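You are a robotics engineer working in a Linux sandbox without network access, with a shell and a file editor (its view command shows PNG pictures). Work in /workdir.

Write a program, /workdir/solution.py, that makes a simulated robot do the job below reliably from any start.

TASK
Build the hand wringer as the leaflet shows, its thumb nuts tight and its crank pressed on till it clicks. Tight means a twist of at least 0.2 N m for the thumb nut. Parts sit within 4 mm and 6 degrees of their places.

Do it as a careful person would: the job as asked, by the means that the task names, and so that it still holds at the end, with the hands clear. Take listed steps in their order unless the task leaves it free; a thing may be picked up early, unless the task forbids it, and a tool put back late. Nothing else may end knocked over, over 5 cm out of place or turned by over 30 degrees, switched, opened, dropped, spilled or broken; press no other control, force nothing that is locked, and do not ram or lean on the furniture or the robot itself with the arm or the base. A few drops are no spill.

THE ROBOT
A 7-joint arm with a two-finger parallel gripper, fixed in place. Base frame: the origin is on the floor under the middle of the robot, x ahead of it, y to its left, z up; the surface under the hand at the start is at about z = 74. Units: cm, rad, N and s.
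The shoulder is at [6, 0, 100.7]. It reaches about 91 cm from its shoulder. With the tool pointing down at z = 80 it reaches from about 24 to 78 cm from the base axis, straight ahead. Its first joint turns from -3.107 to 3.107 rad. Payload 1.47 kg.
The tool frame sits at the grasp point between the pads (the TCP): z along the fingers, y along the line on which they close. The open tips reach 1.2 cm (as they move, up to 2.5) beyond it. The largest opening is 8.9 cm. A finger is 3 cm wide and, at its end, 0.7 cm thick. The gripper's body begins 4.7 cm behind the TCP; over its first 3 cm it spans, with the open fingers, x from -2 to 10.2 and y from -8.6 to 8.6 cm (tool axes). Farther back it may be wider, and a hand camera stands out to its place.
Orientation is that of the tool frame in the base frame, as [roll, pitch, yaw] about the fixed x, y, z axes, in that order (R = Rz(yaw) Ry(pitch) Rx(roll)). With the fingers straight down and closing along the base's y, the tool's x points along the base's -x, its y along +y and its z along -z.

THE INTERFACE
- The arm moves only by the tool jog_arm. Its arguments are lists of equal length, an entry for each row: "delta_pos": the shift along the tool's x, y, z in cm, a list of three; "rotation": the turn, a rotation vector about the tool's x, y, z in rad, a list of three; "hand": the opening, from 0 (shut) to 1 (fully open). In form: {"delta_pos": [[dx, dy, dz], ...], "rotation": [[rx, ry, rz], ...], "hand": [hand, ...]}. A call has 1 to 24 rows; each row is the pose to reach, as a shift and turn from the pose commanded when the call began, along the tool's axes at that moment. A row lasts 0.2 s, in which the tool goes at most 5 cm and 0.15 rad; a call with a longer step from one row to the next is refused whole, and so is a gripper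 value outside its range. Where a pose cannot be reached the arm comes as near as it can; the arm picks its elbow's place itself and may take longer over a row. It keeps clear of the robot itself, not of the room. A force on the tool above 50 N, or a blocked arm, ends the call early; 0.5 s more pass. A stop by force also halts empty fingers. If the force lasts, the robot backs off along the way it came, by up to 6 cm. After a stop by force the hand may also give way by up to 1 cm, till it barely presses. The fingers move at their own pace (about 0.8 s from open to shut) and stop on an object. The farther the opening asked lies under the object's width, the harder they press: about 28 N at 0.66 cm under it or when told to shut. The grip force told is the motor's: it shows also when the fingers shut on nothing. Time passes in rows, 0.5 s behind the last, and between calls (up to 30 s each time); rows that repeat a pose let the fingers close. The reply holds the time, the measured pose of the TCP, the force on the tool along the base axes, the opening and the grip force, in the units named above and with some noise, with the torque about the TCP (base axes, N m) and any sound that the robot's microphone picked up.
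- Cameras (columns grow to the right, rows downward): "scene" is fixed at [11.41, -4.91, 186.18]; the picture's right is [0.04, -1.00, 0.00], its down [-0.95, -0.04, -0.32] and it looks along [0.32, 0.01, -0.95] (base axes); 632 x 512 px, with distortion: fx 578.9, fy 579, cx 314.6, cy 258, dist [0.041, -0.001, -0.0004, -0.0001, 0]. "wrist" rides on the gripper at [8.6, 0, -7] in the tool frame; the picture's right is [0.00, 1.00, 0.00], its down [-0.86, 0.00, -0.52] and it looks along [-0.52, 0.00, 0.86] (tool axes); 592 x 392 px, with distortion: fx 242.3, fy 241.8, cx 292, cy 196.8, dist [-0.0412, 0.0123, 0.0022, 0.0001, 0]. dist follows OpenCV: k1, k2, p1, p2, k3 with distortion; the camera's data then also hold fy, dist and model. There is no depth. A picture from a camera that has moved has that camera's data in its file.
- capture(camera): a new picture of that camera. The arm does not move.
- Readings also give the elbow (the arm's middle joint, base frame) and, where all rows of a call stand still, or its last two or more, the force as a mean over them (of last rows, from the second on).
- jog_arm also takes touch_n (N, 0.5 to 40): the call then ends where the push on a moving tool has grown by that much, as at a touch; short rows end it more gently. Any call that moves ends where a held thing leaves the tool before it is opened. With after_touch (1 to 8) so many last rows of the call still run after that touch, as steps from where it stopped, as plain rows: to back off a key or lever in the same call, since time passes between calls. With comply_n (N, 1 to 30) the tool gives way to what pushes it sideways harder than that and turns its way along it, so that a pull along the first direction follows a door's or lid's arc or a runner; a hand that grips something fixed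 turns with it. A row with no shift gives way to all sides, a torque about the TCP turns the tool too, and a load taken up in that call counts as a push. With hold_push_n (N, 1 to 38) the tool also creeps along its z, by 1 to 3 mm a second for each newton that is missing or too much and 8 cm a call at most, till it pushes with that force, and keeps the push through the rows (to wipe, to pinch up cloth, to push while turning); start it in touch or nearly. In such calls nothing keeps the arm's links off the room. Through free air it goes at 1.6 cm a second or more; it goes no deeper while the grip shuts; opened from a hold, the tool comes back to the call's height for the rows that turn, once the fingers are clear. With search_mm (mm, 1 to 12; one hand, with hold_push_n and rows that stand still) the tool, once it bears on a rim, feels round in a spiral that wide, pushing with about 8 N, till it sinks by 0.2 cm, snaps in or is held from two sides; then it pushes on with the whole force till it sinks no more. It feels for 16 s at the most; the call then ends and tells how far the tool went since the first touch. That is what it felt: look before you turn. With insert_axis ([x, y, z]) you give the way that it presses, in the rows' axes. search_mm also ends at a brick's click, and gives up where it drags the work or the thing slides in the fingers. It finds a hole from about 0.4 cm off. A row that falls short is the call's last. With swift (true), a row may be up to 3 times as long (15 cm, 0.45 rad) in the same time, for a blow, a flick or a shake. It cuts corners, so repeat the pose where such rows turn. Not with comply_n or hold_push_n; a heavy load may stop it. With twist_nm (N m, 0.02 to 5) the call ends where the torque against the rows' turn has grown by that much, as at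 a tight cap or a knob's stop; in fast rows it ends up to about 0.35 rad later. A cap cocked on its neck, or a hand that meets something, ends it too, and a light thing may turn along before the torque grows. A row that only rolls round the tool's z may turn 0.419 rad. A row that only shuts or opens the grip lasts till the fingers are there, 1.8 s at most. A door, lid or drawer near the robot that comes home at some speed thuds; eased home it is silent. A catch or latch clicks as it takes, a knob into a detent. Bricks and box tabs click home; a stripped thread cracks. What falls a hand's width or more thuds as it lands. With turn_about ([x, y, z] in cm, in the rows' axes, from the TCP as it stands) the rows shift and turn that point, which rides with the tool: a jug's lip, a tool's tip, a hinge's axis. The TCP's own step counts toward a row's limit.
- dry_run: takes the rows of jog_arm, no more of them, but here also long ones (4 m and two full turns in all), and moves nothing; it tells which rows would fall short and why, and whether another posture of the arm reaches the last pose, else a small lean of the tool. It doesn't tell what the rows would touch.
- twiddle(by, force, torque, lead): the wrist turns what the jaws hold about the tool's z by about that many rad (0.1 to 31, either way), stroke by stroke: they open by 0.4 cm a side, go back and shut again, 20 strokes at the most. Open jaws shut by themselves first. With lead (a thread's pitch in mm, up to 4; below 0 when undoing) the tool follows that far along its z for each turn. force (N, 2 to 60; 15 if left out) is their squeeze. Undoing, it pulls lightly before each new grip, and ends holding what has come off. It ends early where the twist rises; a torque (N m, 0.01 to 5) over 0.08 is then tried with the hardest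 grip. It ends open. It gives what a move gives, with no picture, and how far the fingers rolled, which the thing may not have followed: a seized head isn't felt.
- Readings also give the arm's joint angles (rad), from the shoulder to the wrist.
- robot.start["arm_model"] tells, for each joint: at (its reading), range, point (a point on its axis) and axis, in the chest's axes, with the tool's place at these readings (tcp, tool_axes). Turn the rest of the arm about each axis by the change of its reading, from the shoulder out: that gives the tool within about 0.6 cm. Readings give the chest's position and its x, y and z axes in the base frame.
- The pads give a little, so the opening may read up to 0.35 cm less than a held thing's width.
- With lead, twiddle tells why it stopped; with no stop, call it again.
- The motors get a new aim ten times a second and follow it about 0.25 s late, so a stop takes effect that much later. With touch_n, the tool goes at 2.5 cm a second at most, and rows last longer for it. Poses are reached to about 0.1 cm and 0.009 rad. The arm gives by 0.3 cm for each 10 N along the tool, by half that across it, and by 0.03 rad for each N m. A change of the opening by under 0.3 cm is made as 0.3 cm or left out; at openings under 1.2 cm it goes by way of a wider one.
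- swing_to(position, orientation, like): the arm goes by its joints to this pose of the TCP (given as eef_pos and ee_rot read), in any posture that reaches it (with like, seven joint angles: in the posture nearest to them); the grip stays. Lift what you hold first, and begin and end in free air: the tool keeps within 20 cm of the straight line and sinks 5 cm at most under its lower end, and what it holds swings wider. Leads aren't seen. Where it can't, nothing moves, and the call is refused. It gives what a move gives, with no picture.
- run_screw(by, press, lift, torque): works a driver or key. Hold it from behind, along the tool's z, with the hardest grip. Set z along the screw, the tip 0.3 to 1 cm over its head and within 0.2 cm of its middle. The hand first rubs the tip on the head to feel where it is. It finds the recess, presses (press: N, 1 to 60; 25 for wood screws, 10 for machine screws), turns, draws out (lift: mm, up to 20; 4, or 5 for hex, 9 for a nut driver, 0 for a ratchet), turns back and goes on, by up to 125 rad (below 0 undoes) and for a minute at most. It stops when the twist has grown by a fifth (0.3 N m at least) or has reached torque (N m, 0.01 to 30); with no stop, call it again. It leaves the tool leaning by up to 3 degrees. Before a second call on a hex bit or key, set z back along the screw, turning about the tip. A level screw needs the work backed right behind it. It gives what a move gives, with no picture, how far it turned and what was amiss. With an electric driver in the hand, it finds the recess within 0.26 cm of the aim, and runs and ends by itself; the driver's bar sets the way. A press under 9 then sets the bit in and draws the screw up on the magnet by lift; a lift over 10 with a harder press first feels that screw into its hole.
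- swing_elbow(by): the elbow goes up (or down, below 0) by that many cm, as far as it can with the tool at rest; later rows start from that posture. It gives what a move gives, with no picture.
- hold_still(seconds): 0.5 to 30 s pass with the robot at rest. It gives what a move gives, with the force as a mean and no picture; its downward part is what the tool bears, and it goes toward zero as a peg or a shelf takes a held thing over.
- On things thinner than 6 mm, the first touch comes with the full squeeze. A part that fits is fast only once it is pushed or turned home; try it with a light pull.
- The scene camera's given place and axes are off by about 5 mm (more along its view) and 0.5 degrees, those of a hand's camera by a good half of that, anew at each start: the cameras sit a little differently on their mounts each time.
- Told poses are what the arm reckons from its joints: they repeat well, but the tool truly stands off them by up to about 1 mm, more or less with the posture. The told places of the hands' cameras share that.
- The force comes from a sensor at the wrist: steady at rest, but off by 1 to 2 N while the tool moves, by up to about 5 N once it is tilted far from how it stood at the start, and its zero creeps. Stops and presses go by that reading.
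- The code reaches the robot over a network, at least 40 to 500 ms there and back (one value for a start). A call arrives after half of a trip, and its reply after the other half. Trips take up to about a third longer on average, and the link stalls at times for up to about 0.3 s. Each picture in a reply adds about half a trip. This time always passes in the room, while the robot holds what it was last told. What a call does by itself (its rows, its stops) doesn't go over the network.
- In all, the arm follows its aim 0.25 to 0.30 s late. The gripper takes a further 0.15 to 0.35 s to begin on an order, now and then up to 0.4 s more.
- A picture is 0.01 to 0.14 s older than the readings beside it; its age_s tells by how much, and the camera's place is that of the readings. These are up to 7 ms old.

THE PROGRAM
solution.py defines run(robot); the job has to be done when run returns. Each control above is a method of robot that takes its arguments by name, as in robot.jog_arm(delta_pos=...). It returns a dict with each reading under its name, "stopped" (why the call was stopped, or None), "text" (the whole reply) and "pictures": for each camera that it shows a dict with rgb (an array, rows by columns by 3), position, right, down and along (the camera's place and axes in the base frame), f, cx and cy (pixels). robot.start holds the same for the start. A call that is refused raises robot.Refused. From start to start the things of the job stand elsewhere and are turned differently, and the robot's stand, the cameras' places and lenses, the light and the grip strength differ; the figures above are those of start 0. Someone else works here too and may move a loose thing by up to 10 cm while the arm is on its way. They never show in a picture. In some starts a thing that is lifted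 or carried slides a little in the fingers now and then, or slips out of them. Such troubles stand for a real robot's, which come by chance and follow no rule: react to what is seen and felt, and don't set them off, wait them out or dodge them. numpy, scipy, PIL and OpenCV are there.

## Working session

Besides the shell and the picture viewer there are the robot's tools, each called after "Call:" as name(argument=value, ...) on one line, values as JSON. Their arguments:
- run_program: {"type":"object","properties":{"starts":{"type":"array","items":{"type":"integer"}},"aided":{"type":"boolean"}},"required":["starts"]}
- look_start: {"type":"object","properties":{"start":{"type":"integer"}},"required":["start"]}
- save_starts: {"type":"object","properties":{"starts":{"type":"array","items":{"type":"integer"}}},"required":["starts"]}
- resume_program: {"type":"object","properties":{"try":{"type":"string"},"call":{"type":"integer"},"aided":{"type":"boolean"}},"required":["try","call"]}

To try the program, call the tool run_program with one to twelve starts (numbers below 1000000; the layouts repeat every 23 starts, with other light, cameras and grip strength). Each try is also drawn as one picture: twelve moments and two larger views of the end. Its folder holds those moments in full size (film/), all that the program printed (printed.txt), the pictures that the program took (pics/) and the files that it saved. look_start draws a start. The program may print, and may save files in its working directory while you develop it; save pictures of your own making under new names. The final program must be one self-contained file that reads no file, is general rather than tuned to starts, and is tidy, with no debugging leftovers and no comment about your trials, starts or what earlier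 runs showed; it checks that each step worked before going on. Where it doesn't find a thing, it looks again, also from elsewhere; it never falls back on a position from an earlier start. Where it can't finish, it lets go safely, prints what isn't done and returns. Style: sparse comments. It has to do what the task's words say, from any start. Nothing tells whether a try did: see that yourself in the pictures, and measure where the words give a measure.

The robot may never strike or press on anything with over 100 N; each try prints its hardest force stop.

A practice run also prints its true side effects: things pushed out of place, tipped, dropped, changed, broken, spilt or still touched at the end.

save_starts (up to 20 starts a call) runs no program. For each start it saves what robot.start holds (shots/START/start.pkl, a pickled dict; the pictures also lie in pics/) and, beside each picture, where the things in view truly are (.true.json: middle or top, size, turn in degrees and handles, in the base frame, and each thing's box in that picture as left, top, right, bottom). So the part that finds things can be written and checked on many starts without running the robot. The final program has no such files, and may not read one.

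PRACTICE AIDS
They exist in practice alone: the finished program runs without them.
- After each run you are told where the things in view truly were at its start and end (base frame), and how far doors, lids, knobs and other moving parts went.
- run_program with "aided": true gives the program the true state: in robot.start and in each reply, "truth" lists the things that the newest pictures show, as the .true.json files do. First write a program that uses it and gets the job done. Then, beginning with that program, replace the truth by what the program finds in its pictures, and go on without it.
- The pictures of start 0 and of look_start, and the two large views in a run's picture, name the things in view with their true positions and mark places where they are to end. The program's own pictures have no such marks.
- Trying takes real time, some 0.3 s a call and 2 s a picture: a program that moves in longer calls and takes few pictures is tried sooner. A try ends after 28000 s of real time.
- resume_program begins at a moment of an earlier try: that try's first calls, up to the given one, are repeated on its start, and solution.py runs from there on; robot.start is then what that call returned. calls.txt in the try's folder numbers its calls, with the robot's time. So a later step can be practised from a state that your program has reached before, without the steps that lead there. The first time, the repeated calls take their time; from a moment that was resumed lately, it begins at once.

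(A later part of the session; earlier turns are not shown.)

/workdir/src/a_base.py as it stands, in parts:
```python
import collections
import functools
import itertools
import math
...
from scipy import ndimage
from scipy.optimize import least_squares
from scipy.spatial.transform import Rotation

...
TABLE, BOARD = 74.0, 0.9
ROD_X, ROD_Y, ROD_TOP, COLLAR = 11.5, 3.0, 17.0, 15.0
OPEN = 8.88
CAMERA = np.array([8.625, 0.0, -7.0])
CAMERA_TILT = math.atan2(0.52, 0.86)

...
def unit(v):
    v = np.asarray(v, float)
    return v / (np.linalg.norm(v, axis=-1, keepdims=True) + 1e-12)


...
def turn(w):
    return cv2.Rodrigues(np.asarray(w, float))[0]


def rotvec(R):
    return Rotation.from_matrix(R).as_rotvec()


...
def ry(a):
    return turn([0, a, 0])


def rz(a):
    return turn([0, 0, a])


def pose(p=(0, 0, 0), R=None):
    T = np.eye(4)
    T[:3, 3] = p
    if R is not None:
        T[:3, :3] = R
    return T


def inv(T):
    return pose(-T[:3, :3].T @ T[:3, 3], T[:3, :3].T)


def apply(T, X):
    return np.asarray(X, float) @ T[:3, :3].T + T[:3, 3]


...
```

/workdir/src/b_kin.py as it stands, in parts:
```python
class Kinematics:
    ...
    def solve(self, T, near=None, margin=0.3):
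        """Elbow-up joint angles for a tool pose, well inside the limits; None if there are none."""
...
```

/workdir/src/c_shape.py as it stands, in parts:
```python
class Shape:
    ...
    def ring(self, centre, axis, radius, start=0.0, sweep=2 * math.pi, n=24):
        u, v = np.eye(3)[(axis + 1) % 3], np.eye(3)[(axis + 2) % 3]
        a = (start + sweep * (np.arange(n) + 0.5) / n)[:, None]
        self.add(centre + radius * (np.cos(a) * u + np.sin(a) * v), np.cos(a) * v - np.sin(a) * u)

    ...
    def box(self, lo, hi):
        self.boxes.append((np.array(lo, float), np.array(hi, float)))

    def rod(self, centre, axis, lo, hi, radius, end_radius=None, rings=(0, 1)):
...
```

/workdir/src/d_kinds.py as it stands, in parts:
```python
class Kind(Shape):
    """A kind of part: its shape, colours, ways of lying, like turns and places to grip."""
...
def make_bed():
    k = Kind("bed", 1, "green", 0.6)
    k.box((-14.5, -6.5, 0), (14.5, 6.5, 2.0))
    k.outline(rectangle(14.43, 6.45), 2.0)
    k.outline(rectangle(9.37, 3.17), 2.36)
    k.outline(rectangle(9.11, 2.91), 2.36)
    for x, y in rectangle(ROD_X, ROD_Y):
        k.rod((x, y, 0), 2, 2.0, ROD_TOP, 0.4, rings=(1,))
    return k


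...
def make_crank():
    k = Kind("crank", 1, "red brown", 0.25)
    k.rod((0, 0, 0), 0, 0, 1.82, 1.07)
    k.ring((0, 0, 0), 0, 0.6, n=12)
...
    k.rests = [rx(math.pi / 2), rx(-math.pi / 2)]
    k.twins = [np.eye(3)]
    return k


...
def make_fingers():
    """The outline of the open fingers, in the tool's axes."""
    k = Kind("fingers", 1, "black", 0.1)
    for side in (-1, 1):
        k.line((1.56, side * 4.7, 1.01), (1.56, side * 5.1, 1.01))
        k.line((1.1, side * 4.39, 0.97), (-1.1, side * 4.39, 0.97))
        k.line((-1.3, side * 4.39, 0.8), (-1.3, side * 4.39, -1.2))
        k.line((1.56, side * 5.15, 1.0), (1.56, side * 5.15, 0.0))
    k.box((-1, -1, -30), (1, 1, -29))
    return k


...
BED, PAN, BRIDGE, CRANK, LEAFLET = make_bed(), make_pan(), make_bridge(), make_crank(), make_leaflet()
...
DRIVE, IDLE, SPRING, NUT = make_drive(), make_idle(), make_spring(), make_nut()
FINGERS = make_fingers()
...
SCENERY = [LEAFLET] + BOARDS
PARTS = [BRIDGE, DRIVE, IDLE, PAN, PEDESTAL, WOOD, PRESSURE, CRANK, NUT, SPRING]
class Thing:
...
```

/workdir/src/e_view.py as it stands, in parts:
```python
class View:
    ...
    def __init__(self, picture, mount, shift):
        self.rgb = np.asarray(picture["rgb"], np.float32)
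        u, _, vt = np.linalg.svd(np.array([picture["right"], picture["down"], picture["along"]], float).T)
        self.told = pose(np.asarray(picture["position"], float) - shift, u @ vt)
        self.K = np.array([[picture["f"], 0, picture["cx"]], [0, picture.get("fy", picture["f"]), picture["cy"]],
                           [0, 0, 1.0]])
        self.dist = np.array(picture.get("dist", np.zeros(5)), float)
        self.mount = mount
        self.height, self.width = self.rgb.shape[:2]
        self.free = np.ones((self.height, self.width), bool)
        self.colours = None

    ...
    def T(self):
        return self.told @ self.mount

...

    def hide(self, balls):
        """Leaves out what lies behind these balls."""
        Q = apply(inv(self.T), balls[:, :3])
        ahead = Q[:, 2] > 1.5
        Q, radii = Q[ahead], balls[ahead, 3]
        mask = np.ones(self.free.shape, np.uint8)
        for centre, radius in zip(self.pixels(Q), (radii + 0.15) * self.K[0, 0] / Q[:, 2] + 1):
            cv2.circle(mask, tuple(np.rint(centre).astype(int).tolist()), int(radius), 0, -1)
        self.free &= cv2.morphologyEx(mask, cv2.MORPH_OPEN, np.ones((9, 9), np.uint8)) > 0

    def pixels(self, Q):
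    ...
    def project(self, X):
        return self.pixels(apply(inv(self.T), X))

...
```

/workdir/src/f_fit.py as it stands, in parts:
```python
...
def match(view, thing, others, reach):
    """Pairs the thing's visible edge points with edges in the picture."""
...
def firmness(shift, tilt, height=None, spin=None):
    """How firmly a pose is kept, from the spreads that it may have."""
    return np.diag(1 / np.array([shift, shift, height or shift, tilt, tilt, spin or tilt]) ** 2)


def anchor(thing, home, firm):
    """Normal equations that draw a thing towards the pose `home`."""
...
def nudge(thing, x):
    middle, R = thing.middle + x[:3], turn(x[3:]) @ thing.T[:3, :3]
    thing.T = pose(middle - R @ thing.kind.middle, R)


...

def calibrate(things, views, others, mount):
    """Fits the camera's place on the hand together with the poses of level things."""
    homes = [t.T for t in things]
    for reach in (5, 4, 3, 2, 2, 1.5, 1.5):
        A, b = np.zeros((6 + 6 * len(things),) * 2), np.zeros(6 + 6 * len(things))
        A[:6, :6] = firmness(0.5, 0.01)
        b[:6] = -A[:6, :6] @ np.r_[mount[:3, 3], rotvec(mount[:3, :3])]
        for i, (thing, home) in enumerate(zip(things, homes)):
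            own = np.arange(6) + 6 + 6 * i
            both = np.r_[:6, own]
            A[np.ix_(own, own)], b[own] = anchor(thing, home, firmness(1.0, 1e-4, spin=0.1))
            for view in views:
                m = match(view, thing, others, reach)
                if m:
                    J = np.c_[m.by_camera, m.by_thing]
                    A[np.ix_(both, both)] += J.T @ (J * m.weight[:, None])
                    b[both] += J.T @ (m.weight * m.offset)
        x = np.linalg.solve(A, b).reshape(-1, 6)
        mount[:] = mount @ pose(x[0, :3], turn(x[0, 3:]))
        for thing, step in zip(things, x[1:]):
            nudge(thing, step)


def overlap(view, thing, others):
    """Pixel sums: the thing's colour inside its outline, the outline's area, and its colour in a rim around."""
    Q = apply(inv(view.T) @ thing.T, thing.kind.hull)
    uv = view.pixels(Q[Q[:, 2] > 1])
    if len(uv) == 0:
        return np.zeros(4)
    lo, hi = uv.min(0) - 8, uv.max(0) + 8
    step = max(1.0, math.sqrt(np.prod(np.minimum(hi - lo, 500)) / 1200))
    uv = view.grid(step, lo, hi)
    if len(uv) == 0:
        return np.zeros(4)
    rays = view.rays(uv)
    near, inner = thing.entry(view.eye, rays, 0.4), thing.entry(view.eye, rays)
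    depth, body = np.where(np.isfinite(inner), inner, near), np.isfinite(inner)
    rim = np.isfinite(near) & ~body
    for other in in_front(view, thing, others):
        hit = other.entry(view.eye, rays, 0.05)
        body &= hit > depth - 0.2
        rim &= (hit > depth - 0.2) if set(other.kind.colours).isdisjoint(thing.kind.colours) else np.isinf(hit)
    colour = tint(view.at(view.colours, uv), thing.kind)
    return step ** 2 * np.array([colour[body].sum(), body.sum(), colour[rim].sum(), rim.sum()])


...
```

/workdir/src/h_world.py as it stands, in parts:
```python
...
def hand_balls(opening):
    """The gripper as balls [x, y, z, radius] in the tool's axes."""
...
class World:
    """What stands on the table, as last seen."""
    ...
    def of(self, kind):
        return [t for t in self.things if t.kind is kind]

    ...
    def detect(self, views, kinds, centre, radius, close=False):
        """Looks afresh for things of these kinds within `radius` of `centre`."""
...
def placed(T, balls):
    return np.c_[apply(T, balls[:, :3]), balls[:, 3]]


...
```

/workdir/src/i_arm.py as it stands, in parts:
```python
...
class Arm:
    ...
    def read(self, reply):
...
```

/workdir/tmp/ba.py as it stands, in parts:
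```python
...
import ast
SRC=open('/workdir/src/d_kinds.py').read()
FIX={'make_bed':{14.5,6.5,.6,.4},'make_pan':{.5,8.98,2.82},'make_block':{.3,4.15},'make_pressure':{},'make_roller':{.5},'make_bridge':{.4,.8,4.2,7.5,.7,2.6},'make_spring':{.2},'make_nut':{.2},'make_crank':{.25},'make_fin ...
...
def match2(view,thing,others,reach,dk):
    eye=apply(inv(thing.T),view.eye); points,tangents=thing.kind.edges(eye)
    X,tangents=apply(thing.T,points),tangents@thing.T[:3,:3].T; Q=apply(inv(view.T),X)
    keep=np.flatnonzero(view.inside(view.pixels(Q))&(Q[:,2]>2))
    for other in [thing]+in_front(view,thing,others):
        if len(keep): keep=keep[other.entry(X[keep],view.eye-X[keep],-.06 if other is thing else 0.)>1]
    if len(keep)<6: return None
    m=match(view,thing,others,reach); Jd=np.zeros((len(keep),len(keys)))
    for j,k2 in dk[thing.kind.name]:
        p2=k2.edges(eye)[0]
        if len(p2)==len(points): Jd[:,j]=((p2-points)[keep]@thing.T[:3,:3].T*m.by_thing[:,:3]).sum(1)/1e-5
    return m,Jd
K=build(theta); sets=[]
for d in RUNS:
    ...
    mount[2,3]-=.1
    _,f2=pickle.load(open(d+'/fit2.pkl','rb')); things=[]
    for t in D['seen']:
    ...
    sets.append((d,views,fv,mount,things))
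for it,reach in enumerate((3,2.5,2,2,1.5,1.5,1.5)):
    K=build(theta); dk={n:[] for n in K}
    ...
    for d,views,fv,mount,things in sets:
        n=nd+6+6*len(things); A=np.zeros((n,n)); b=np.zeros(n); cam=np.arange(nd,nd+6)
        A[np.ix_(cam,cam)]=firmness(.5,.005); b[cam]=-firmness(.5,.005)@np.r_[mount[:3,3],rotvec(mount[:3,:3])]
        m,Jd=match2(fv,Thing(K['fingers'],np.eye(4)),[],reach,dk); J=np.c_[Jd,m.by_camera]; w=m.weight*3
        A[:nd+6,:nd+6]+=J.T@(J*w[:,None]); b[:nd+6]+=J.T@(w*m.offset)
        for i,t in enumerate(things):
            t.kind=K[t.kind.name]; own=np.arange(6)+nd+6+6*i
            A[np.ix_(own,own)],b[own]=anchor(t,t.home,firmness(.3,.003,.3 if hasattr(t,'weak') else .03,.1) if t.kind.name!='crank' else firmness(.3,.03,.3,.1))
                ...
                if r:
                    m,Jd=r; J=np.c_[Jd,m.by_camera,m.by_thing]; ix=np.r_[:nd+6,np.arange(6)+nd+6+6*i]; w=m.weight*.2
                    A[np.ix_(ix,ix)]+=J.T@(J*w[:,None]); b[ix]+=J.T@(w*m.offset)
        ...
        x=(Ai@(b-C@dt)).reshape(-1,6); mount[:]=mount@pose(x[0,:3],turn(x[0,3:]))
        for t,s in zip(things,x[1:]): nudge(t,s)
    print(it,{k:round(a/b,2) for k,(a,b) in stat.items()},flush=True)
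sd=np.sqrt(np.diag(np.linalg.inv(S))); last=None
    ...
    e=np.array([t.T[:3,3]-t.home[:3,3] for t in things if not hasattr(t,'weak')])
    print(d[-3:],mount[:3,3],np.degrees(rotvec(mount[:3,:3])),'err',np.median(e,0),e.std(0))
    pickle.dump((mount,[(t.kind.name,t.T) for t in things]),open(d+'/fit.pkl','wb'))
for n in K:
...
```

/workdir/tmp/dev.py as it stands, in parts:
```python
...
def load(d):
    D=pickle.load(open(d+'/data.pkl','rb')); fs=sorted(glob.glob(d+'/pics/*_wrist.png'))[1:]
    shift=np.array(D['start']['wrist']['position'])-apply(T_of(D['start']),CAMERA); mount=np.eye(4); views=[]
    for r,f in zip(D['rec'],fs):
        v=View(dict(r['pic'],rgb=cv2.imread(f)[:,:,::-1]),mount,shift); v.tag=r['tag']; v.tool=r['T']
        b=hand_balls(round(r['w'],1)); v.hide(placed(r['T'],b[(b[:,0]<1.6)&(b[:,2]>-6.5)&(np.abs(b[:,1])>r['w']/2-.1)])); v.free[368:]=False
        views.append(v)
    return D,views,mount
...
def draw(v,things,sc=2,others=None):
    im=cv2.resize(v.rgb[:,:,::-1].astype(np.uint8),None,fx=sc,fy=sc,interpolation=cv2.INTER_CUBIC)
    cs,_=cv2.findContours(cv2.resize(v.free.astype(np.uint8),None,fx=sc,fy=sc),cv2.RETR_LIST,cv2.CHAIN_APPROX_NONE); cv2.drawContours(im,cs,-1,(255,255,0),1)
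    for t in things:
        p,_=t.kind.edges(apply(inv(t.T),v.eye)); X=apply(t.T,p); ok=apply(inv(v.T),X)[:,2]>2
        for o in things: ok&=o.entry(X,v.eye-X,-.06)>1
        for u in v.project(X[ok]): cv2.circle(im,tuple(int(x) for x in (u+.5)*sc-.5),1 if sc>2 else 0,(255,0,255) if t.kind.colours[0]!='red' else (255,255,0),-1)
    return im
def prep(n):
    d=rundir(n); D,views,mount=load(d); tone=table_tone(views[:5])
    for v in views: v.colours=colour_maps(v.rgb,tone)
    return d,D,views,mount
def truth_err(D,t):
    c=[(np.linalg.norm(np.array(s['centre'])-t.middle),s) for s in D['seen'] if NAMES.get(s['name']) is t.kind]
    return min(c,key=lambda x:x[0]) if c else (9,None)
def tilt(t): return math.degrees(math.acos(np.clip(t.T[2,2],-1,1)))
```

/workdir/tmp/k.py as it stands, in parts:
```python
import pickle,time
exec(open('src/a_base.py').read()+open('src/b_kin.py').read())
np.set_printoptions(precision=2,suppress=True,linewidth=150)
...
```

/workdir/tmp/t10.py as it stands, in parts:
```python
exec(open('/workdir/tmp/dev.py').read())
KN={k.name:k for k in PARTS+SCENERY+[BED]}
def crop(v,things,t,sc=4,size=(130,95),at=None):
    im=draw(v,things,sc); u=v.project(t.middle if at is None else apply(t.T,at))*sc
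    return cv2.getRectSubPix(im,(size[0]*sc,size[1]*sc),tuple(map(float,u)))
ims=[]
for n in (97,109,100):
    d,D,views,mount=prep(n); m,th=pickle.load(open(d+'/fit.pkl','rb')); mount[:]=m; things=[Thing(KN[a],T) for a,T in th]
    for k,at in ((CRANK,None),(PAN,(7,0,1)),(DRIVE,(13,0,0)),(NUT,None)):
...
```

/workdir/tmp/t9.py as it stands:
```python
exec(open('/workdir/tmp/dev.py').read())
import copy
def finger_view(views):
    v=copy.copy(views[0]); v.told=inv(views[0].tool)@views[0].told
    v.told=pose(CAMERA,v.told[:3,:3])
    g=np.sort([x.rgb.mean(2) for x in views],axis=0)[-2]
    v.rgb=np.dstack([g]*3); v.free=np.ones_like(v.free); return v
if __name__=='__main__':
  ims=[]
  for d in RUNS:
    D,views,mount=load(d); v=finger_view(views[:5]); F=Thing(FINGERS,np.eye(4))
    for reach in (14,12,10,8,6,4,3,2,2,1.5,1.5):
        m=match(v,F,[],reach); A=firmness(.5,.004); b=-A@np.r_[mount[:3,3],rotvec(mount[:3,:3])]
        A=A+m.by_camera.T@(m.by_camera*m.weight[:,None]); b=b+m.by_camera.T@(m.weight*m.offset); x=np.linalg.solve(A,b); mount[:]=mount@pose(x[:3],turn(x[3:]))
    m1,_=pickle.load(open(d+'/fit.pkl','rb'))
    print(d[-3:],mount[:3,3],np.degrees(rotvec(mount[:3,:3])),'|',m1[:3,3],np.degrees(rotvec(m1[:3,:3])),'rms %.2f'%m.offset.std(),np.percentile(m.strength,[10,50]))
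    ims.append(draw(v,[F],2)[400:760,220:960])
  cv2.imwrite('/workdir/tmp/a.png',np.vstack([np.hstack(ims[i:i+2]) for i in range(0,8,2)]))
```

```bash
cd /workdir && python3 - <<'E'
s=open('tmp/ba.py').read()
s=s.replace("    return m,Jd\n","""    Qk=Q[keep]; uv=view.pixels(Qk); nrm=unit(view.project(X[keep]+0.05*tangents[keep])-uv)[:,::-1]*[1,-1]
    xy=Qk[:,:2]/Qk[:,2:]; r2=(xy**2).sum(1); rad=(nrm*xy).sum(1)*242
    Jl=np.c_[rad,nrm[:,0],nrm[:,1],rad*r2,rad*r2*r2]
    return m._replace(by_camera=np.c_[m.by_camera,Jl,nrm[:,1]*xy[:,1]*242]),Jd
""")
s=s.replace("n=nd+6+6*len(things)","n=nd+12+6*len(things)").replace("A[:nd+6,:nd+6]+=","A[:nd+12,:nd+12]+=").replace("b[:nd+6]+=","b[:nd+12]+=").replace("+nd+6+6*i","+nd+12+6*i").replace("np.r_[:nd+6,","np.r_[:nd+12,")
s=s.replace("        m,Jd=match2(fv,","        A[nd+6:nd+12,nd+6:nd+12]=np.diag(1/np.array([.03,3,3,.02,.02,.01])**2)\n        m,Jd=match2(fv,")
s=s.replace("        for t,s in zip(things,x[1:]): nudge(t,s)","""        for t,s in zip(things,x[2:]): nudge(t,s)
        for v in views+[fv]:
            v.K=v.K.copy(); v.dist=v.dist.copy(); v.K[0,0]*=1+x[1,0]; v.K[1,1]*=1+x[1,0]+x[1,5]; v.K[:2,2]+=x[1,1:3]; v.dist[:2]+=x[1,3:5]""")
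s=s.replace("'err',np.median(e,0),e.std(0))","'err',np.median(e,0),'K',fv.K[[0,1,0,1],[0,1,2,2]],fv.dist[:2]*10)").replace("    pickle.dump((mount","    0 and pickle.dump((mount")
s=s.replace("(3,2.5,2,2,1.5,1.5,1.5)","(3,2.5,2,2,2,1.5,1.5,1.5)").replace("{k:round(a/b,2) for k,(a,b) in stat.items()}","np.array([a/b for k,(a,b) in stat.items()])")
open('tmp/ba2.py','w').write(s)
E
time python3 tmp/ba2.py | head -42
```

```text
0 [0.54 0.54 0.53 0.51 0.52 0.48 0.39 0.5  0.55 0.45 0.49]
1 [0.63 0.7  0.69 0.63 0.61 0.57 0.44 0.6  0.6  0.52 0.62]
2 [0.68 0.75 0.75 0.69 0.68 0.63 0.48 0.66 0.63 0.57 0.72]
3 [0.7  0.76 0.76 0.7  0.71 0.65 0.49 0.69 0.64 0.59 0.76]
4 [0.71 0.77 0.77 0.71 0.73 0.66 0.51 0.7  0.67 0.61 0.78]
5 [0.72 0.77 0.77 0.72 0.74 0.67 0.52 0.71 0.76 0.62 0.79]
6 [0.73 0.77 0.77 0.72 0.74 0.67 0.53 0.71 0.83 0.63 0.79]
7 [0.73 0.77 0.77 0.72 0.74 0.68 0.53 0.71 0.84 0.63 0.79]

make_bed: 2>1.976  2.36>2.292  14.43>14.439  6.45>6.458  9.37>9.370  3.17>3.155  9.11>9.083  2.91>2.893  
make_pan: 1.52>1.502  2.79>2.786  8.7>8.699  2.63>2.784  
make_block: 1.08>1.082  4.17>4.172  0.44>0.433  0.56>0.558  
make_pedestal: 4.93>4.899  
make_wood: 4.03>4.020  
make_pressure: 1.72>1.700  3.51>3.469  1.03>1.041  1.27>1.270?  1.25>1.241  
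make_roller: 9.84>9.788  2>2.007  10.19>10.138  0.84>0.848  12.87>12.783  
make_drive: 16.35>16.282  14.2>14.139  0.85>0.853  
make_idle: 12.87>12.944  
make_bridge: 0.66>0.667  2.42>2.435  10.4>10.415  12.6>12.593  4.18>4.184  1.5>1.494  7.42>7.403  0.65>0.657  0.45>0.450?  
make_spring: 2.25>2.135  0.72>0.721  
make_nut: 0.43>0.417  1.54>1.521  1.28>1.277  0.84>0.908  0.38>0.382  
make_crank: 1.82>1.828  1.07>1.063  0.6>0.614  0.85>0.829  1.56>1.532  0.95>0.962  1.8>1.799?  6>5.995?  0.83>0.824  1.05>1.063  6.47>6.494  0.84>0.918  4.6>4.643  0.8>0.802?  
make_fingers: 1.56>1.582?  1.01>0.999?  0.97>0.934?  4.39>4.367  1.3>1.238?  5.15>5.145  
t92 [ 0.1   0.08 -0.56] [ 0.23 -0.17 -0.03] err [ 0.    0.09 -0.03] K [241.37 240.76 291.77 195.4 ] [-0.44  0.13]
t93 [ 0.14 -0.15  0.13] [-0.18  0.02 -0.08] err [ 0.01 -0.08  0.  ] K [242.66 242.15 291.25 196.47] [-0.43  0.13]
t94 [-0.11  0.04 -0.19] [-0.2   0.18 -0.34] err [ 0.06 -0.11  0.01] K [242.69 242.16 291.1  196.58] [-0.43  0.13]
t95 [-0.19  0.21 -0.39] [-0.25 -0.28 -0.05] err [-0.05 -0.06  0.02] K [242.87 242.34 291.76 196.73] [-0.42  0.13]
t96 [-0.24 -0.23 -0.19] [ 0.11  0.02 -0.07] err [-0.01  0.03  0.01] K [242.39 242.01 291.75 196.39] [-0.42  0.12]
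t97 [ 0.08 -0.09 -0.35] [-0.1   0.42  0.2 ] err [-0.   -0.06 -0.  ] K [242.   241.51 291.79 196.46] [-0.41  0.12]
t99 [-0.07 -0.    0.17] [-0.12  0.13  0.05] err [ 0.03 -0.01 -0.01] K [242.59 242.07 291.73 196.06] [-0.43  0.13]
100 [ 0.1  -0.32 -0.62] [-0.2  -0.17 -0.13] err [0.01 0.13 0.  ] K [242.31 241.89 291.99 195.94] [-0.39  0.11]
101 [0.17 0.   0.11] [-0.02  0.01  0.14] err [ 0.04 -0.07 -0.  ] K [242.17 241.6  291.55 195.97] [-0.43  0.13]
103 [-0.08 -0.06 -0.53] [-0.02 -0.06  0.12] err [ 0.01 -0.07  0.01] K [242.43 241.84 291.26 196.49] [-0.41  0.12]
104 [ 0.31 -0.11  0.07] [-0.06  0.03 -0.2 ] err [-0.01 -0.04 -0.03] K [241.99 241.43 291.93 195.73] [-0.43  0.13]
107 [-0.52  0.24 -0.41] [-0.05 -0.03 -0.16] err [-0.02 -0.05 -0.  ] K [242.27 241.75 291.72 195.88] [-0.45  0.14]
109 [ 0.06  0.08 -0.36] [-0.22 -0.22  0.29] err [-0.01 -0.01  0.  ] K [242.36 241.82 291.23 196.28] [-0.43  0.13]
113 [-0.24  0.13 -0.01] [0.15 0.15 0.11] err [-0.01 -0.    0.02] K [242.38 241.93 291.68 196.3 ] [-0.42  0.13]
bridge [ 0.04 -0.02  0.03] [0.06 0.05 0.02]
drive roller [-0.03 -0.01 -0.02] [0.03 0.06 0.02]
idle roller [-0.08 -0.   -0.02] [0.04 0.06 0.01]
drip pan [ 0.   -0.02  0.  ] [0.05 0.06 0.02]
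pedestal block [ 0.01 -0.01  0.  ] [0.05 0.06 0.03]
real	1m59.078s
user	3m40.963s
sys	0m0.583s
```

```bash
cd /workdir && python3 - <<'E'
import re
def sub(p,a,b,n=1):
    s=open(p).read(); assert a in s,(p,a); open(p,'w').write(s.replace(a,b) if n==0 else s.replace(a,b,n))
sub('src/a_base.py','CAMERA_TILT = math.atan2(0.52, 0.86)','CAMERA_TILT = 0.5434')
sub('src/a_base.py','ROD_TOP, COLLAR = 11.5, 3.0, 17.0, 15.0','ROD_TOP, COLLAR = 11.5, 3.0, 17.05, 15.0')
sub('src/a_base.py','from scipy.optimize import least_squares\n','')
open('src/a_base.py','a').write('''

LENS = pose(CAMERA, ry(-CAMERA_TILT) @ rz(math.pi / 2))
''')
sub('src/d_kinds.py','''    k.rod((0, 0, 0), 0, 0, 1.82, 1.07)
    k.ring((0, 0, 0), 0, 0.6, n=12)
    k.box((0.85, -0.95, -4.6), (1.56, 0.95, 0))
    for x, y in itertools.product((0.85, 1.56), (-0.95, 0.95)):
        k.line((x, y, -0.8), (x, y, -4.6))
    k.rod((0, 0, -4.6), 0, 0.85, 1.56, 0.95)
    k.rod((0, 0, -4.6), 0, 1.8, 6.0, 0.83, 1.05, rings=())
    k.rod((0, 0, -4.6), 0, 6.0, 6.47, 0.84, rings=(1,))
''','''    k.rod((0, 0, 0), 0, 0, 1.83, 1.06)
    k.ring((0, 0, 0), 0, 0.61, n=12)
    k.box((0.92, -0.7, -4.6), (1.52, 0.7, 0))
    for x, y in itertools.product((0.92, 1.52), (-0.7, 0.7)):
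        k.line((x, y, -0.9), (x, y, -3.9))
    k.rod((0, 0, -4.6), 0, 0.84, 1.56, 0.95)
    k.rod((0, 0, -4.6), 0, 1.7, 3.0, 0.75, 0.88, rings=())
    k.rod((0, 0, -4.6), 0, 3.0, 4.5, 0.88, 1.0, rings=())
    k.rod((0, 0, -4.6), 0, 4.5, 6.0, 1.0, 1.05, rings=())
    k.rod((0, 0, -4.6), 0, 6.0, 6.47, 0.86, rings=(1,))
''')
sub('src/d_kinds.py',"    k.box((-1, -1, -30), (1, 1, -29))\n    return k","    return k")
sub('src/d_kinds.py','''    k = Kind("fingers", 1, "black", 0.1)
''','''    k = Kind("fingers", 1, "black", 0.1)
    k.box((-2, -5, -8), (3, 5, -4.7))
''')
sub('src/e_view.py','''        self.K = np.array([[picture["f"], 0, picture["cx"]], [0, picture.get("fy", picture["f"]), picture["cy"]],
                           [0, 0, 1.0]])''','''        self.tool = self.told @ inv(LENS)
        self.K = np.array([[picture["f"], 0, picture["cx"] - 0.5],
                           [0, picture.get("fy", picture["f"]), picture["cy"] - 0.5], [0, 0, 1.0]])''')
sub('src/e_view.py','''    def hide(self, balls):
        """Leaves out what lies behind these balls."""
        Q = apply(inv(self.T), balls[:, :3])
''','''    def hide_hand(self, opening):
        balls = hand_balls(round(opening, 1))
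        balls = balls[(balls[:, 0] < 1.6) & (balls[:, 2] > -6.5) & (np.abs(balls[:, 1]) > opening / 2 - 0.1)]
        Q = apply(inv(LENS @ self.mount), balls[:, :3])
''')
sub('src/e_view.py','''        self.free &= cv2.morphologyEx(mask, cv2.MORPH_OPEN, np.ones((9, 9), np.uint8)) > 0
''','''        self.free = cv2.morphologyEx(mask, cv2.MORPH_OPEN, np.ones((9, 9), np.uint8)) > 0
        self.free[int(0.9 * self.height):] = False
''')
s=open('src/f_fit.py').read()
a=s.index('def calibrate('); b=s.index('def overlap(')
s=s[:a]+'''def calibrate(hand_view, things, views, others, reaches):
    """Fits the camera's place on the hand to the fingers' outline, together with the poses of level things."""
    mount, homes, fingers = hand_view.mount, [t.T for t in things], Thing(FINGERS, hand_view.tool)
    for reach in reaches:
        A, b = np.zeros((6 + 6 * len(things),) * 2), np.zeros(6 + 6 * len(things))
        A[:6, :6] = firmness(0.5, 0.004)
        b[:6] = -A[:6, :6] @ np.r_[mount[:3, 3], rotvec(mount[:3, :3])]
        m = match(hand_view, fingers, [], reach)
        A[:6, :6] += m.by_camera.T @ (m.by_camera * m.weight[:, None])
        b[:6] += m.by_camera.T @ (m.weight * m.offset)
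        for i, (thing, home) in enumerate(zip(things, homes)):
            own = np.arange(6) + 6 + 6 * i
            both = np.r_[:6, own]
            A[np.ix_(own, own)], b[own] = anchor(thing, home, firmness(1.0, 1e-4, spin=0.1))
            for view in views:
                m = match(view, thing, others, reach)
                if m:
                    J = np.c_[m.by_camera, m.by_thing]
                    A[np.ix_(both, both)] += 0.2 * J.T @ (J * m.weight[:, None])
                    b[both] += 0.2 * J.T @ (m.weight * m.offset)
        x = np.linalg.solve(A, b).reshape(-1, 6)
        mount[:] = mount @ pose(x[0, :3], turn(x[0, 3:]))
        for thing, step in zip(things, x[1:]):
            nudge(thing, step)


'''+s[b:]
open('src/f_fit.py','w').write(s)
sub('src/a_base.py','import collections\n','import collections\nimport copy\n')
sub('tmp/dev.py',"v.tool=r['T']\n        b=hand_balls(round(r['w'],1)); v.hide(placed(r['T'],b[(b[:,0]<1.6)&(b[:,2]>-6.5)&(np.abs(b[:,1])>r['w']/2-.1)])); v.free[368:]=False","v.w=r['w']; v.hide_hand(r['w'])")
open('tmp/dev.py','a').write('''KN={k.name:k for k in PARTS+SCENERY+[BED]}
def finger_view(views):
    v=copy.copy(views[0]); v.rgb=np.sort([x.rgb for x in views],axis=0)[-2]; v.free=np.ones_like(v.free); return v
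def crop(v,things,t,sc=4,size=(130,95),at=None):
    im=draw(v,things,sc); u=v.project(t.middle if at is None else apply(t.T,at))*sc
    return cv2.getRectSubPix(im,(size[0]*sc,size[1]*sc),tuple(map(float,u)))
''')
E
cat > tmp/t6.py <<'E'
exec(open('/workdir/tmp/dev.py').read())
def line(D,t):
    e,s=truth_err(D,t); 
    return '%s %.2f%s%s'%(t.kind.name[:3] if t.kind not in(NUT,PAN) else t.kind.name[-3:],t.score,' e%.1f'%e if .25<e and s and (t.kind is not NUT or e<2) else '',' t%.0f/%s'%(tilt(t),s['tilt'] if e<2 else '?') if t.kind not in(DRIVE,IDLE,CRANK,LEAFLET) and (tilt(t)>2 or (e<2 and s['tilt']>2)) else '')
def show(tag,D,w,t0):
    w.things.sort(key=lambda t:([BED]+SCENERY+PARTS).index(t.kind))
    print(tag,'%.0fs'%(time.time()-t0),len(w.things),' | '.join(line(D,t) for t in w.things),flush=True)
for n in map(int,sys.argv[1:]):
    d,D,views,mount=prep(n); sv=views[:5]; w=World(); t0=time.time(); o=np.zeros(3); hv=finger_view(sv)
    calibrate(hv,[],[],[],(14,12,10,8,6,4,3,2,2,1.5))
    for v in views: v.hide_hand(v.w)
    w.detect(sv,[BED]+SCENERY,o,92)
    calibrate(hv,w.of(BED),views[:8],w.things,(4,3,2,2,1.5,1.5))
    m0=pickle.load(open(d+'/fit.pkl','rb'))[0]; e=inv(m0)@mount
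    w.detect(sv,PARTS[:4],o,92); w.detect(sv,PARTS[4:],o,92)
    print(n,e[:3,3],np.degrees(rotvec(e[:3,:3]))); show('  S',D,w,t0); t0=time.time(); k=0
    for tag in sorted({v.tag for v in views[8:]}):
        vs=[v for v in views if v.tag==tag]; v=vs[0]; p=v.eye+21*(v.T[:3,2]*math.cos(.1)+v.T[:3,1]*math.sin(.1)); k+=1
        w.detect(vs,PARTS[4:],p,8,close=True)
    show('  C%d'%k,D,w,t0)
    pickle.dump((mount,[(t.kind.name,t.T) for t in w.things]),open(d+'/fit2.pkl','wb'))
E
export OMP_NUM_THREADS=1 OPENBLAS_NUM_THREADS=1; (python3 tmp/t6.py 92 93 94 95 96 97 99 > tmp/o1.txt 2>&1 & python3 tmp/t6.py 100 101 103 104 107 109 113 > tmp/o2.txt 2>&1; wait); cat tmp/o1.txt tmp/o2.txt
```

```text
92 [-0.06 -0.02  0.03] [0.09 0.   0.05]
  S 13s 23 bed 0.55 | lea 0.65 | rol 0.44 | par 0.37 | bri 0.73 | dri 0.35 e0.3 | idl 0.31 e0.3 | pan 0.58 | ped 0.59 | ped 0.60 | woo 0.67 | woo 0.64 | pre 0.61 | pre 0.52 | cra 0.30 | nut 0.62 | nut 0.68 | nut 0.59 | nut 0.59 | spr 0.49 | spr 0.46 e0.3 | spr 0.45 e0.3 | spr 0.52 e0.3
  C8 11s 25 bed 0.55 | lea 0.65 | rol 0.44 | par 0.37 | bri 0.73 | dri 0.35 e0.3 | idl 0.31 e0.3 | pan 0.58 | ped 0.62 e0.3 | ped 0.62 e0.3 | woo 0.66 | woo 0.66 | pre 0.61 | pre 0.60 | cra 0.30 | nut 0.62 | nut 0.68 | nut 0.59 | nut 0.68 | spr 0.49 | spr 0.46 e0.3 | spr 0.29 e10.6 t81/? | spr 0.53 | spr 0.25 e8.5 t90/? | spr 0.38
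93 [-0.03 -0.01 -0.02] [ 0.04 -0.01 -0.  ]
  S 14s 23 bed 0.63 | lea 0.80 | rol 0.57 | par 0.51 | bri 0.85 | dri 0.60 | idl 0.33 | pan 0.52 e0.3 | ped 0.72 | ped 0.67 | woo 0.68 | woo 0.71 | pre 0.73 | pre 0.41 e0.4 t0/7 | cra 0.48 | nut 0.71 | nut 0.70 | nut 0.72 | nut 0.65 | spr 0.56 | spr 0.54 | spr 0.63 | spr 0.62
  C7 11s 25 bed 0.63 | lea 0.80 | rol 0.57 | par 0.51 | bri 0.85 | dri 0.60 | idl 0.33 | pan 0.52 e0.3 | ped 0.67 | ped 0.71 | woo 0.68 | woo 0.75 | pre 0.69 t6/7 | pre 0.66 | cra 0.49 | nut 0.65 | nut 0.71 | nut 0.66 | nut 0.57 | spr 0.54 | spr 0.62 | spr 0.56 | spr 0.27 e20.8 t85/? | spr 0.26 e20.4 t90/? | spr 0.44
94 [ 0.  0. -0.] [ 0.1  -0.06  0.01]
  S 13s 23 bed 0.57 | lea 0.60 | rol 0.54 | par 0.47 | bri 0.80 | dri 0.69 | idl 0.36 | pan 0.65 | ped 0.76 | ped 0.68 | woo 0.72 | woo 0.75 t90/90 | pre 0.65 | pre 0.70 | cra 0.43 | nut 0.73 | nut 0.71 | nut 0.73 | nut 0.66 | spr 0.54 t90/90 | spr 0.54 | spr 0.58 | spr 0.52
  C8 10s 24 bed 0.57 | lea 0.60 | rol 0.54 | par 0.47 | bri 0.80 | dri 0.69 | idl 0.36 | pan 0.65 | ped 0.69 | ped 0.71 | woo 0.70 t90/90 | woo 0.78 | pre 0.65 | pre 0.72 | cra 0.43 | nut 0.73 | nut 0.69 | nut 0.65 | nut 0.61 | spr 0.54 | spr 0.52 | spr 0.59 t90/90 | spr 0.28 e2.2 t2/? | spr 0.52
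95 [-0.02 -0.01 -0.01] [ 0.02 -0.   -0.03]
  S 11s 23 bed 0.35 e0.4 | lea 0.60 | rol 0.47 | par 0.47 | bri 0.82 | dri 0.63 | idl 0.49 | pan 0.69 | ped 0.75 | ped 0.74 | woo 0.61 | woo 0.73 | pre 0.66 | pre 0.54 | cra 0.36 | nut 0.65 | nut 0.74 | nut 0.67 | nut 0.35 e0.4 t90/14 | spr 0.55 | spr 0.46 | spr 0.58 | spr 0.55
  C8 16s 32 bed 0.35 e0.4 | lea 0.60 | rol 0.47 | par 0.47 | bri 0.82 | dri 0.63 | idl 0.49 | pan 0.69 | ped 0.71 | ped 0.77 | woo 0.66 | woo 0.76 | pre 0.68 | pre 0.76 | cra 0.52 | nut 0.67 | nut 0.68 | nut 0.74 t16/14 | nut 0.64 | spr 0.71 t3/0 | spr 0.29 e25.6 t98/? | spr 0.29 e21.7 t90/? | spr 0.26 e23.8 t81/? | spr 0.26 e24.6 t90/? | spr 0.30 e15.0 t81/? | spr 0.65 | spr 0.51 | spr 0.53 | spr 0.25 e6.7 t98/? | spr 0.27 e1.3 t9/0 | spr 0.35 e7.2 t78/? | spr 0.27 e56.7 t90/?
96 [-0.   -0.02 -0.01] [ 0.02 -0.09  0.  ]
  S 14s 23 bed 0.67 | lea 0.81 | rol 0.57 | par 0.49 | bri 0.64 | dri 0.49 e3.2 | idl 0.55 | pan 0.68 | ped 0.78 | ped 0.66 | woo 0.78 | woo 0.70 | pre 0.71 | pre 0.41 e0.4 t0/7 | cra 0.50 | nut 0.72 | nut 0.72 | nut 0.73 | nut 0.66 | spr 0.71 | spr 0.70 | spr 0.57 | spr 0.74
  C8 12s 28 bed 0.67 | lea 0.81 | rol 0.57 | par 0.49 | bri 0.64 | dri 0.49 e3.2 | idl 0.55 | pan 0.68 | ped 0.68 | ped 0.75 | ped 0.25 e3.8 t90/? | woo 0.79 | woo 0.81 | pre 0.70 t6/7 | pre 0.68 | cra 0.52 | nut 0.66 | nut 0.75 | nut 0.70 | nut 0.70 | spr 0.55 | spr 0.55 | spr 0.32 e1.7 t89/0 | spr 0.25 e2.0 t7/0 | spr 0.64 t3/0 | spr 0.25 e4.8 t90/? | spr 0.44 | spr 0.25 e53.3 t90/?
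97 [-0.04 -0.01  0.  ] [ 0.09 -0.05 -0.03]
  S 13s 23 bed 0.60 | lea 0.48 | rol 0.52 | par 0.44 | bri 0.86 | dri 0.61 e0.3 | idl 0.50 | pan 0.64 | ped 0.70 | ped 0.72 | woo 0.74 | woo 0.37 e0.6 t0/10 | pre 0.74 | pre 0.74 | cra 0.52 | nut 0.76 | nut 0.72 | nut 0.74 | nut 0.70 | spr 0.66 | spr 0.64 | spr 0.61 | spr 0.52
  C9 15s 25 bed 0.60 | lea 0.48 | rol 0.52 | par 0.44 | bri 0.86 | dri 0.61 e0.3 | idl 0.50 | pan 0.64 | ped 0.70 | ped 0.70 | woo 0.69 t10/10 | woo 0.75 | pre 0.67 | pre 0.77 | cra 0.49 | nut 0.70 | nut 0.74 | nut 0.66 | nut 0.66 | spr 0.28 e12.6 t87/? | spr 0.56 | spr 0.61 | spr 0.58 | spr 0.54 | spr 0.26 e68.7 t84/?
99 [ 0.03  0.03 -0.01] [ 0.23 -0.18  0.02]
  S 12s 21 lea 0.50 | rol 0.57 | par 0.44 | bri 0.71 | dri 0.40 e0.3 | pan 0.51 | ped 0.58 | ped 0.58 | woo 0.53 | woo 0.53 | pre 0.56 | pre 0.33 e0.4 t0/7 | cra 0.44 | nut 0.56 | nut 0.61 | nut 0.58 | nut 0.27 | spr 0.47 | spr 0.48 | spr 0.40 | spr 0.38
  C8 12s 22 lea 0.50 | rol 0.57 | par 0.44 | bri 0.71 | dri 0.40 e0.3 | pan 0.51 | ped 0.62 | ped 0.59 | woo 0.53 | woo 0.67 | pre 0.58 t7/7 | pre 0.59 | cra 0.45 | nut 0.56 | nut 0.67 | nut 0.62 | nut 0.32 t89/? | spr 0.44 | spr 0.50 e0.3 | spr 0.46 | spr 0.47 | spr 0.28 e61.1 t90/?
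100 [-0.04 -0.01 -0.01] [ 0.06 -0.    0.  ]
  S 14s 23 bed 0.68 | lea 0.77 | rol 0.53 | par 0.55 | bri 0.85 | dri 0.73 | idl 0.54 | pan 0.71 | ped 0.72 | ped 0.68 | woo 0.77 | woo 0.74 | pre 0.70 | pre 0.71 | cra 0.42 | nut 0.77 | nut 0.73 | nut 0.37 e0.5 t90/90 | nut 0.37 t180/? | spr 0.59 t90/90 | spr 0.57 | spr 0.64 | spr 0.56
  C8 12s 24 bed 0.68 | lea 0.77 | rol 0.53 | par 0.55 | bri 0.85 | dri 0.73 | idl 0.54 | pan 0.71 | ped 0.72 | ped 0.69 | woo 0.74 | woo 0.78 | pre 0.64 | pre 0.71 | cra 0.45 | nut 0.37 t180/? | nut 0.74 | nut 0.66 | nut 0.48 t89/90 | spr 0.56 | spr 0.50 t90/90 | spr 0.50 | spr 0.49 | spr 0.30 e50.7 t101/?
101 [-0.02 -0.01  0.01] [ 0.08 -0.06 -0.04]
  S 14s 23 bed 0.48 | lea 0.73 | rol 0.50 | par 0.52 | bri 0.82 | dri 0.60 | idl 0.41 | pan 0.63 | ped 0.64 | ped 0.46 | woo 0.62 | woo 0.48 e0.5 t0/7 | pre 0.57 | pre 0.55 | cra 0.27 | nut 0.65 | nut 0.61 | nut 0.53 | nut 0.68 | spr 0.48 | spr 0.40 | spr 0.44 | spr 0.54 e0.3
  C8 15s 30 bed 0.48 | lea 0.73 | rol 0.50 | par 0.52 | bri 0.82 | dri 0.60 | idl 0.41 | pan 0.63 | ped 0.72 | ped 0.62 | woo 0.63 t6/7 | woo 0.69 | pre 0.65 | pre 0.64 | cra 0.27 | nut 0.53 | nut 0.68 | nut 0.67 | nut 0.66 | spr 0.57 | spr 0.27 e14.4 t90/? | spr 0.25 e16.6 t90/? | spr 0.49 t4/0 | spr 0.28 e6.7 t90/? | spr 0.28 e5.5 t86/? | spr 0.54 | spr 0.39 | spr 0.27 e1.8 t2/0 | spr 0.26 e2.0 t91/0 | spr 0.30 e63.8 t90/?
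103 [-0.03  0.02 -0.01] [ 0.22  0.05 -0.04]
  S 12s 22 bed 0.27 e1.3 | lea 0.84 | rol 0.56 | par 0.51 | bri 0.72 | dri 0.58 e0.4 | idl 0.31 e0.4 | pan 0.64 | ped 0.66 | woo 0.75 | woo 0.70 | pre 0.62 | pre 0.67 | cra 0.30 | nut 0.62 | nut 0.72 | nut 0.57 | nut 0.69 | spr 0.58 | spr 0.49 | spr 0.53 | spr 0.44 e17.4 t90/?
  C9 13s 24 bed 0.27 e1.3 | lea 0.84 | rol 0.56 | par 0.51 | bri 0.72 | dri 0.58 e0.4 | idl 0.31 e0.4 | pan 0.64 | ped 0.67 | ped 0.69 | woo 0.75 | woo 0.73 | pre 0.63 | pre 0.65 | cra 0.27 | nut 0.72 | nut 0.68 | nut 0.66 | nut 0.60 | spr 0.58 | spr 0.65 | spr 0.47 | spr 0.78 t5/0 | spr 0.30 e51.8 t87/?
104 [-0.04  0.    0.02] [ 0.15 -0.04 -0.03]
  S 12s 21 bed 0.62 | lea 0.41 | rol 0.32 | par 0.49 | bri 0.75 | dri 0.56 | idl 0.31 e0.5 | pan 0.46 e0.3 | ped 0.73 t180/0 | woo 0.28 e1.1 t90/0 | pre 0.63 | pre 0.74 | cra 0.46 | nut 0.68 | nut 0.70 | nut 0.64 | nut 0.55 | spr 0.57 | spr 0.48 | spr 0.51 e0.6 t90/0 | spr 0.27 e9.0 t90/?
  C9 13s 26 bed 0.62 | lea 0.41 | rol 0.32 | par 0.49 | bri 0.75 | dri 0.56 | idl 0.31 e0.5 | pan 0.46 e0.3 | ped 0.68 | ped 0.63 | woo 0.73 t9/9 | woo 0.71 | pre 0.62 | pre 0.54 | cra 0.52 | nut 0.60 t2/? | nut 0.63 | nut 0.41 | nut 0.70 | spr 0.47 | spr 0.25 e4.5 t90/? | spr 0.56 | spr 0.45 e0.4 t92/90 | spr 0.51 e0.3 | spr 0.35 e22.5 t90/? | spr 0.30 e64.0 t88/?
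107 [ 0.18 -0.51  0.05] [ 0.01 -0.11  0.15]
  S 12s 23 bed 0.45 e0.7 | lea 0.68 | rol 0.40 | par 0.42 | bri 0.72 e0.6 | dri 0.54 e2.9 | idl 0.27 e0.6 | pan 0.51 e0.7 | ped 0.52 e0.5 | ped 0.45 e0.6 t180/0 | woo 0.62 e0.6 | woo 0.44 e0.5 | pre 0.56 e0.7 | pre 0.52 e0.7 | cra 0.29 | nut 0.55 | nut 0.48 e0.6 | nut 0.43 t180/? | nut 0.42 t180/? | spr 0.38 e0.6 | spr 0.45 e0.6 | spr 0.41 e0.7 | spr 0.26 e0.7
  C9 14s 23 bed 0.45 e0.7 | lea 0.68 | rol 0.40 | par 0.42 | bri 0.72 e0.6 | dri 0.54 e2.9 | idl 0.27 e0.6 | pan 0.51 e0.7 | ped 0.36 e0.6 | ped 0.30 e0.5 t180/0 | woo 0.36 e0.9 | woo 0.40 e0.6 | pre 0.41 e0.5 | pre 0.40 e1.0 | cra 0.29 | nut 0.43 t180/? | nut 0.43 | nut 0.36 | nut 0.44 e0.7 t9/0 | spr 0.41 e0.7 | spr 0.54 e1.5 t8/0 | spr 0.31 e0.7 t9/0 | spr 0.29 e1.1 t3/0
109 [ 0.01  0.06 -0.03] [ 0.34 -0.05 -0.04]
  S 13s 23 bed 0.29 e0.5 | lea 0.56 | rol 0.39 | par 0.44 | bri 0.77 | dri 0.62 | idl 0.37 e0.3 | pan 0.51 e0.3 | ped 0.57 | ped 0.61 | woo 0.68 | woo 0.66 | pre 0.61 | pre 0.64 | cra 0.40 | nut 0.58 | nut 0.69 | nut 0.64 | nut 0.60 | spr 0.39 | spr 0.45 e0.3 | spr 0.33 e22.8 t90/? | spr 0.42 e18.9 t90/?
  C8 13s 25 bed 0.29 e0.5 | lea 0.56 | rol 0.39 | par 0.44 | bri 0.77 | dri 0.62 | idl 0.37 e0.3 | pan 0.51 e0.3 | ped 0.65 | ped 0.62 | woo 0.69 | woo 0.72 | pre 0.64 | pre 0.65 | cra 0.44 | nut 0.67 | nut 0.64 | nut 0.47 | nut 0.62 | spr 0.33 e22.8 t90/? | spr 0.42 e18.9 t90/? | spr 0.56 e0.3 | spr 0.42 e0.6 t86/90 | spr 0.67 e0.3 t2/0 | spr 0.54
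113 [-0.01 -0.01 -0.  ] [ 0.01 -0.07 -0.09]
  S 13s 22 bed 0.39 | lea 0.55 | rol 0.52 | par 0.53 | bri 0.82 | dri 0.65 | idl 0.39 | pan 0.65 | ped 0.77 | ped 0.71 | woo 0.66 | woo 0.72 | pre 0.67 | pre 0.74 | cra 0.48 | nut 0.64 | nut 0.74 | nut 0.71 | spr 0.64 | spr 0.62 | spr 0.66 | spr 0.44
  C8 13s 24 bed 0.39 | lea 0.55 | rol 0.52 | par 0.53 | bri 0.82 | dri 0.65 | idl 0.39 | pan 0.65 | ped 0.71 | ped 0.67 | woo 0.76 | woo 0.77 | pre 0.71 | pre 0.68 | cra 0.48 | nut 0.72 t3/? | nut 0.71 | nut 0.73 | spr 0.62 | spr 0.69 t4/0 | spr 0.27 e10.9 t90/? | spr 0.46 | spr 0.55 | spr 0.25 e61.7 t88/?
```

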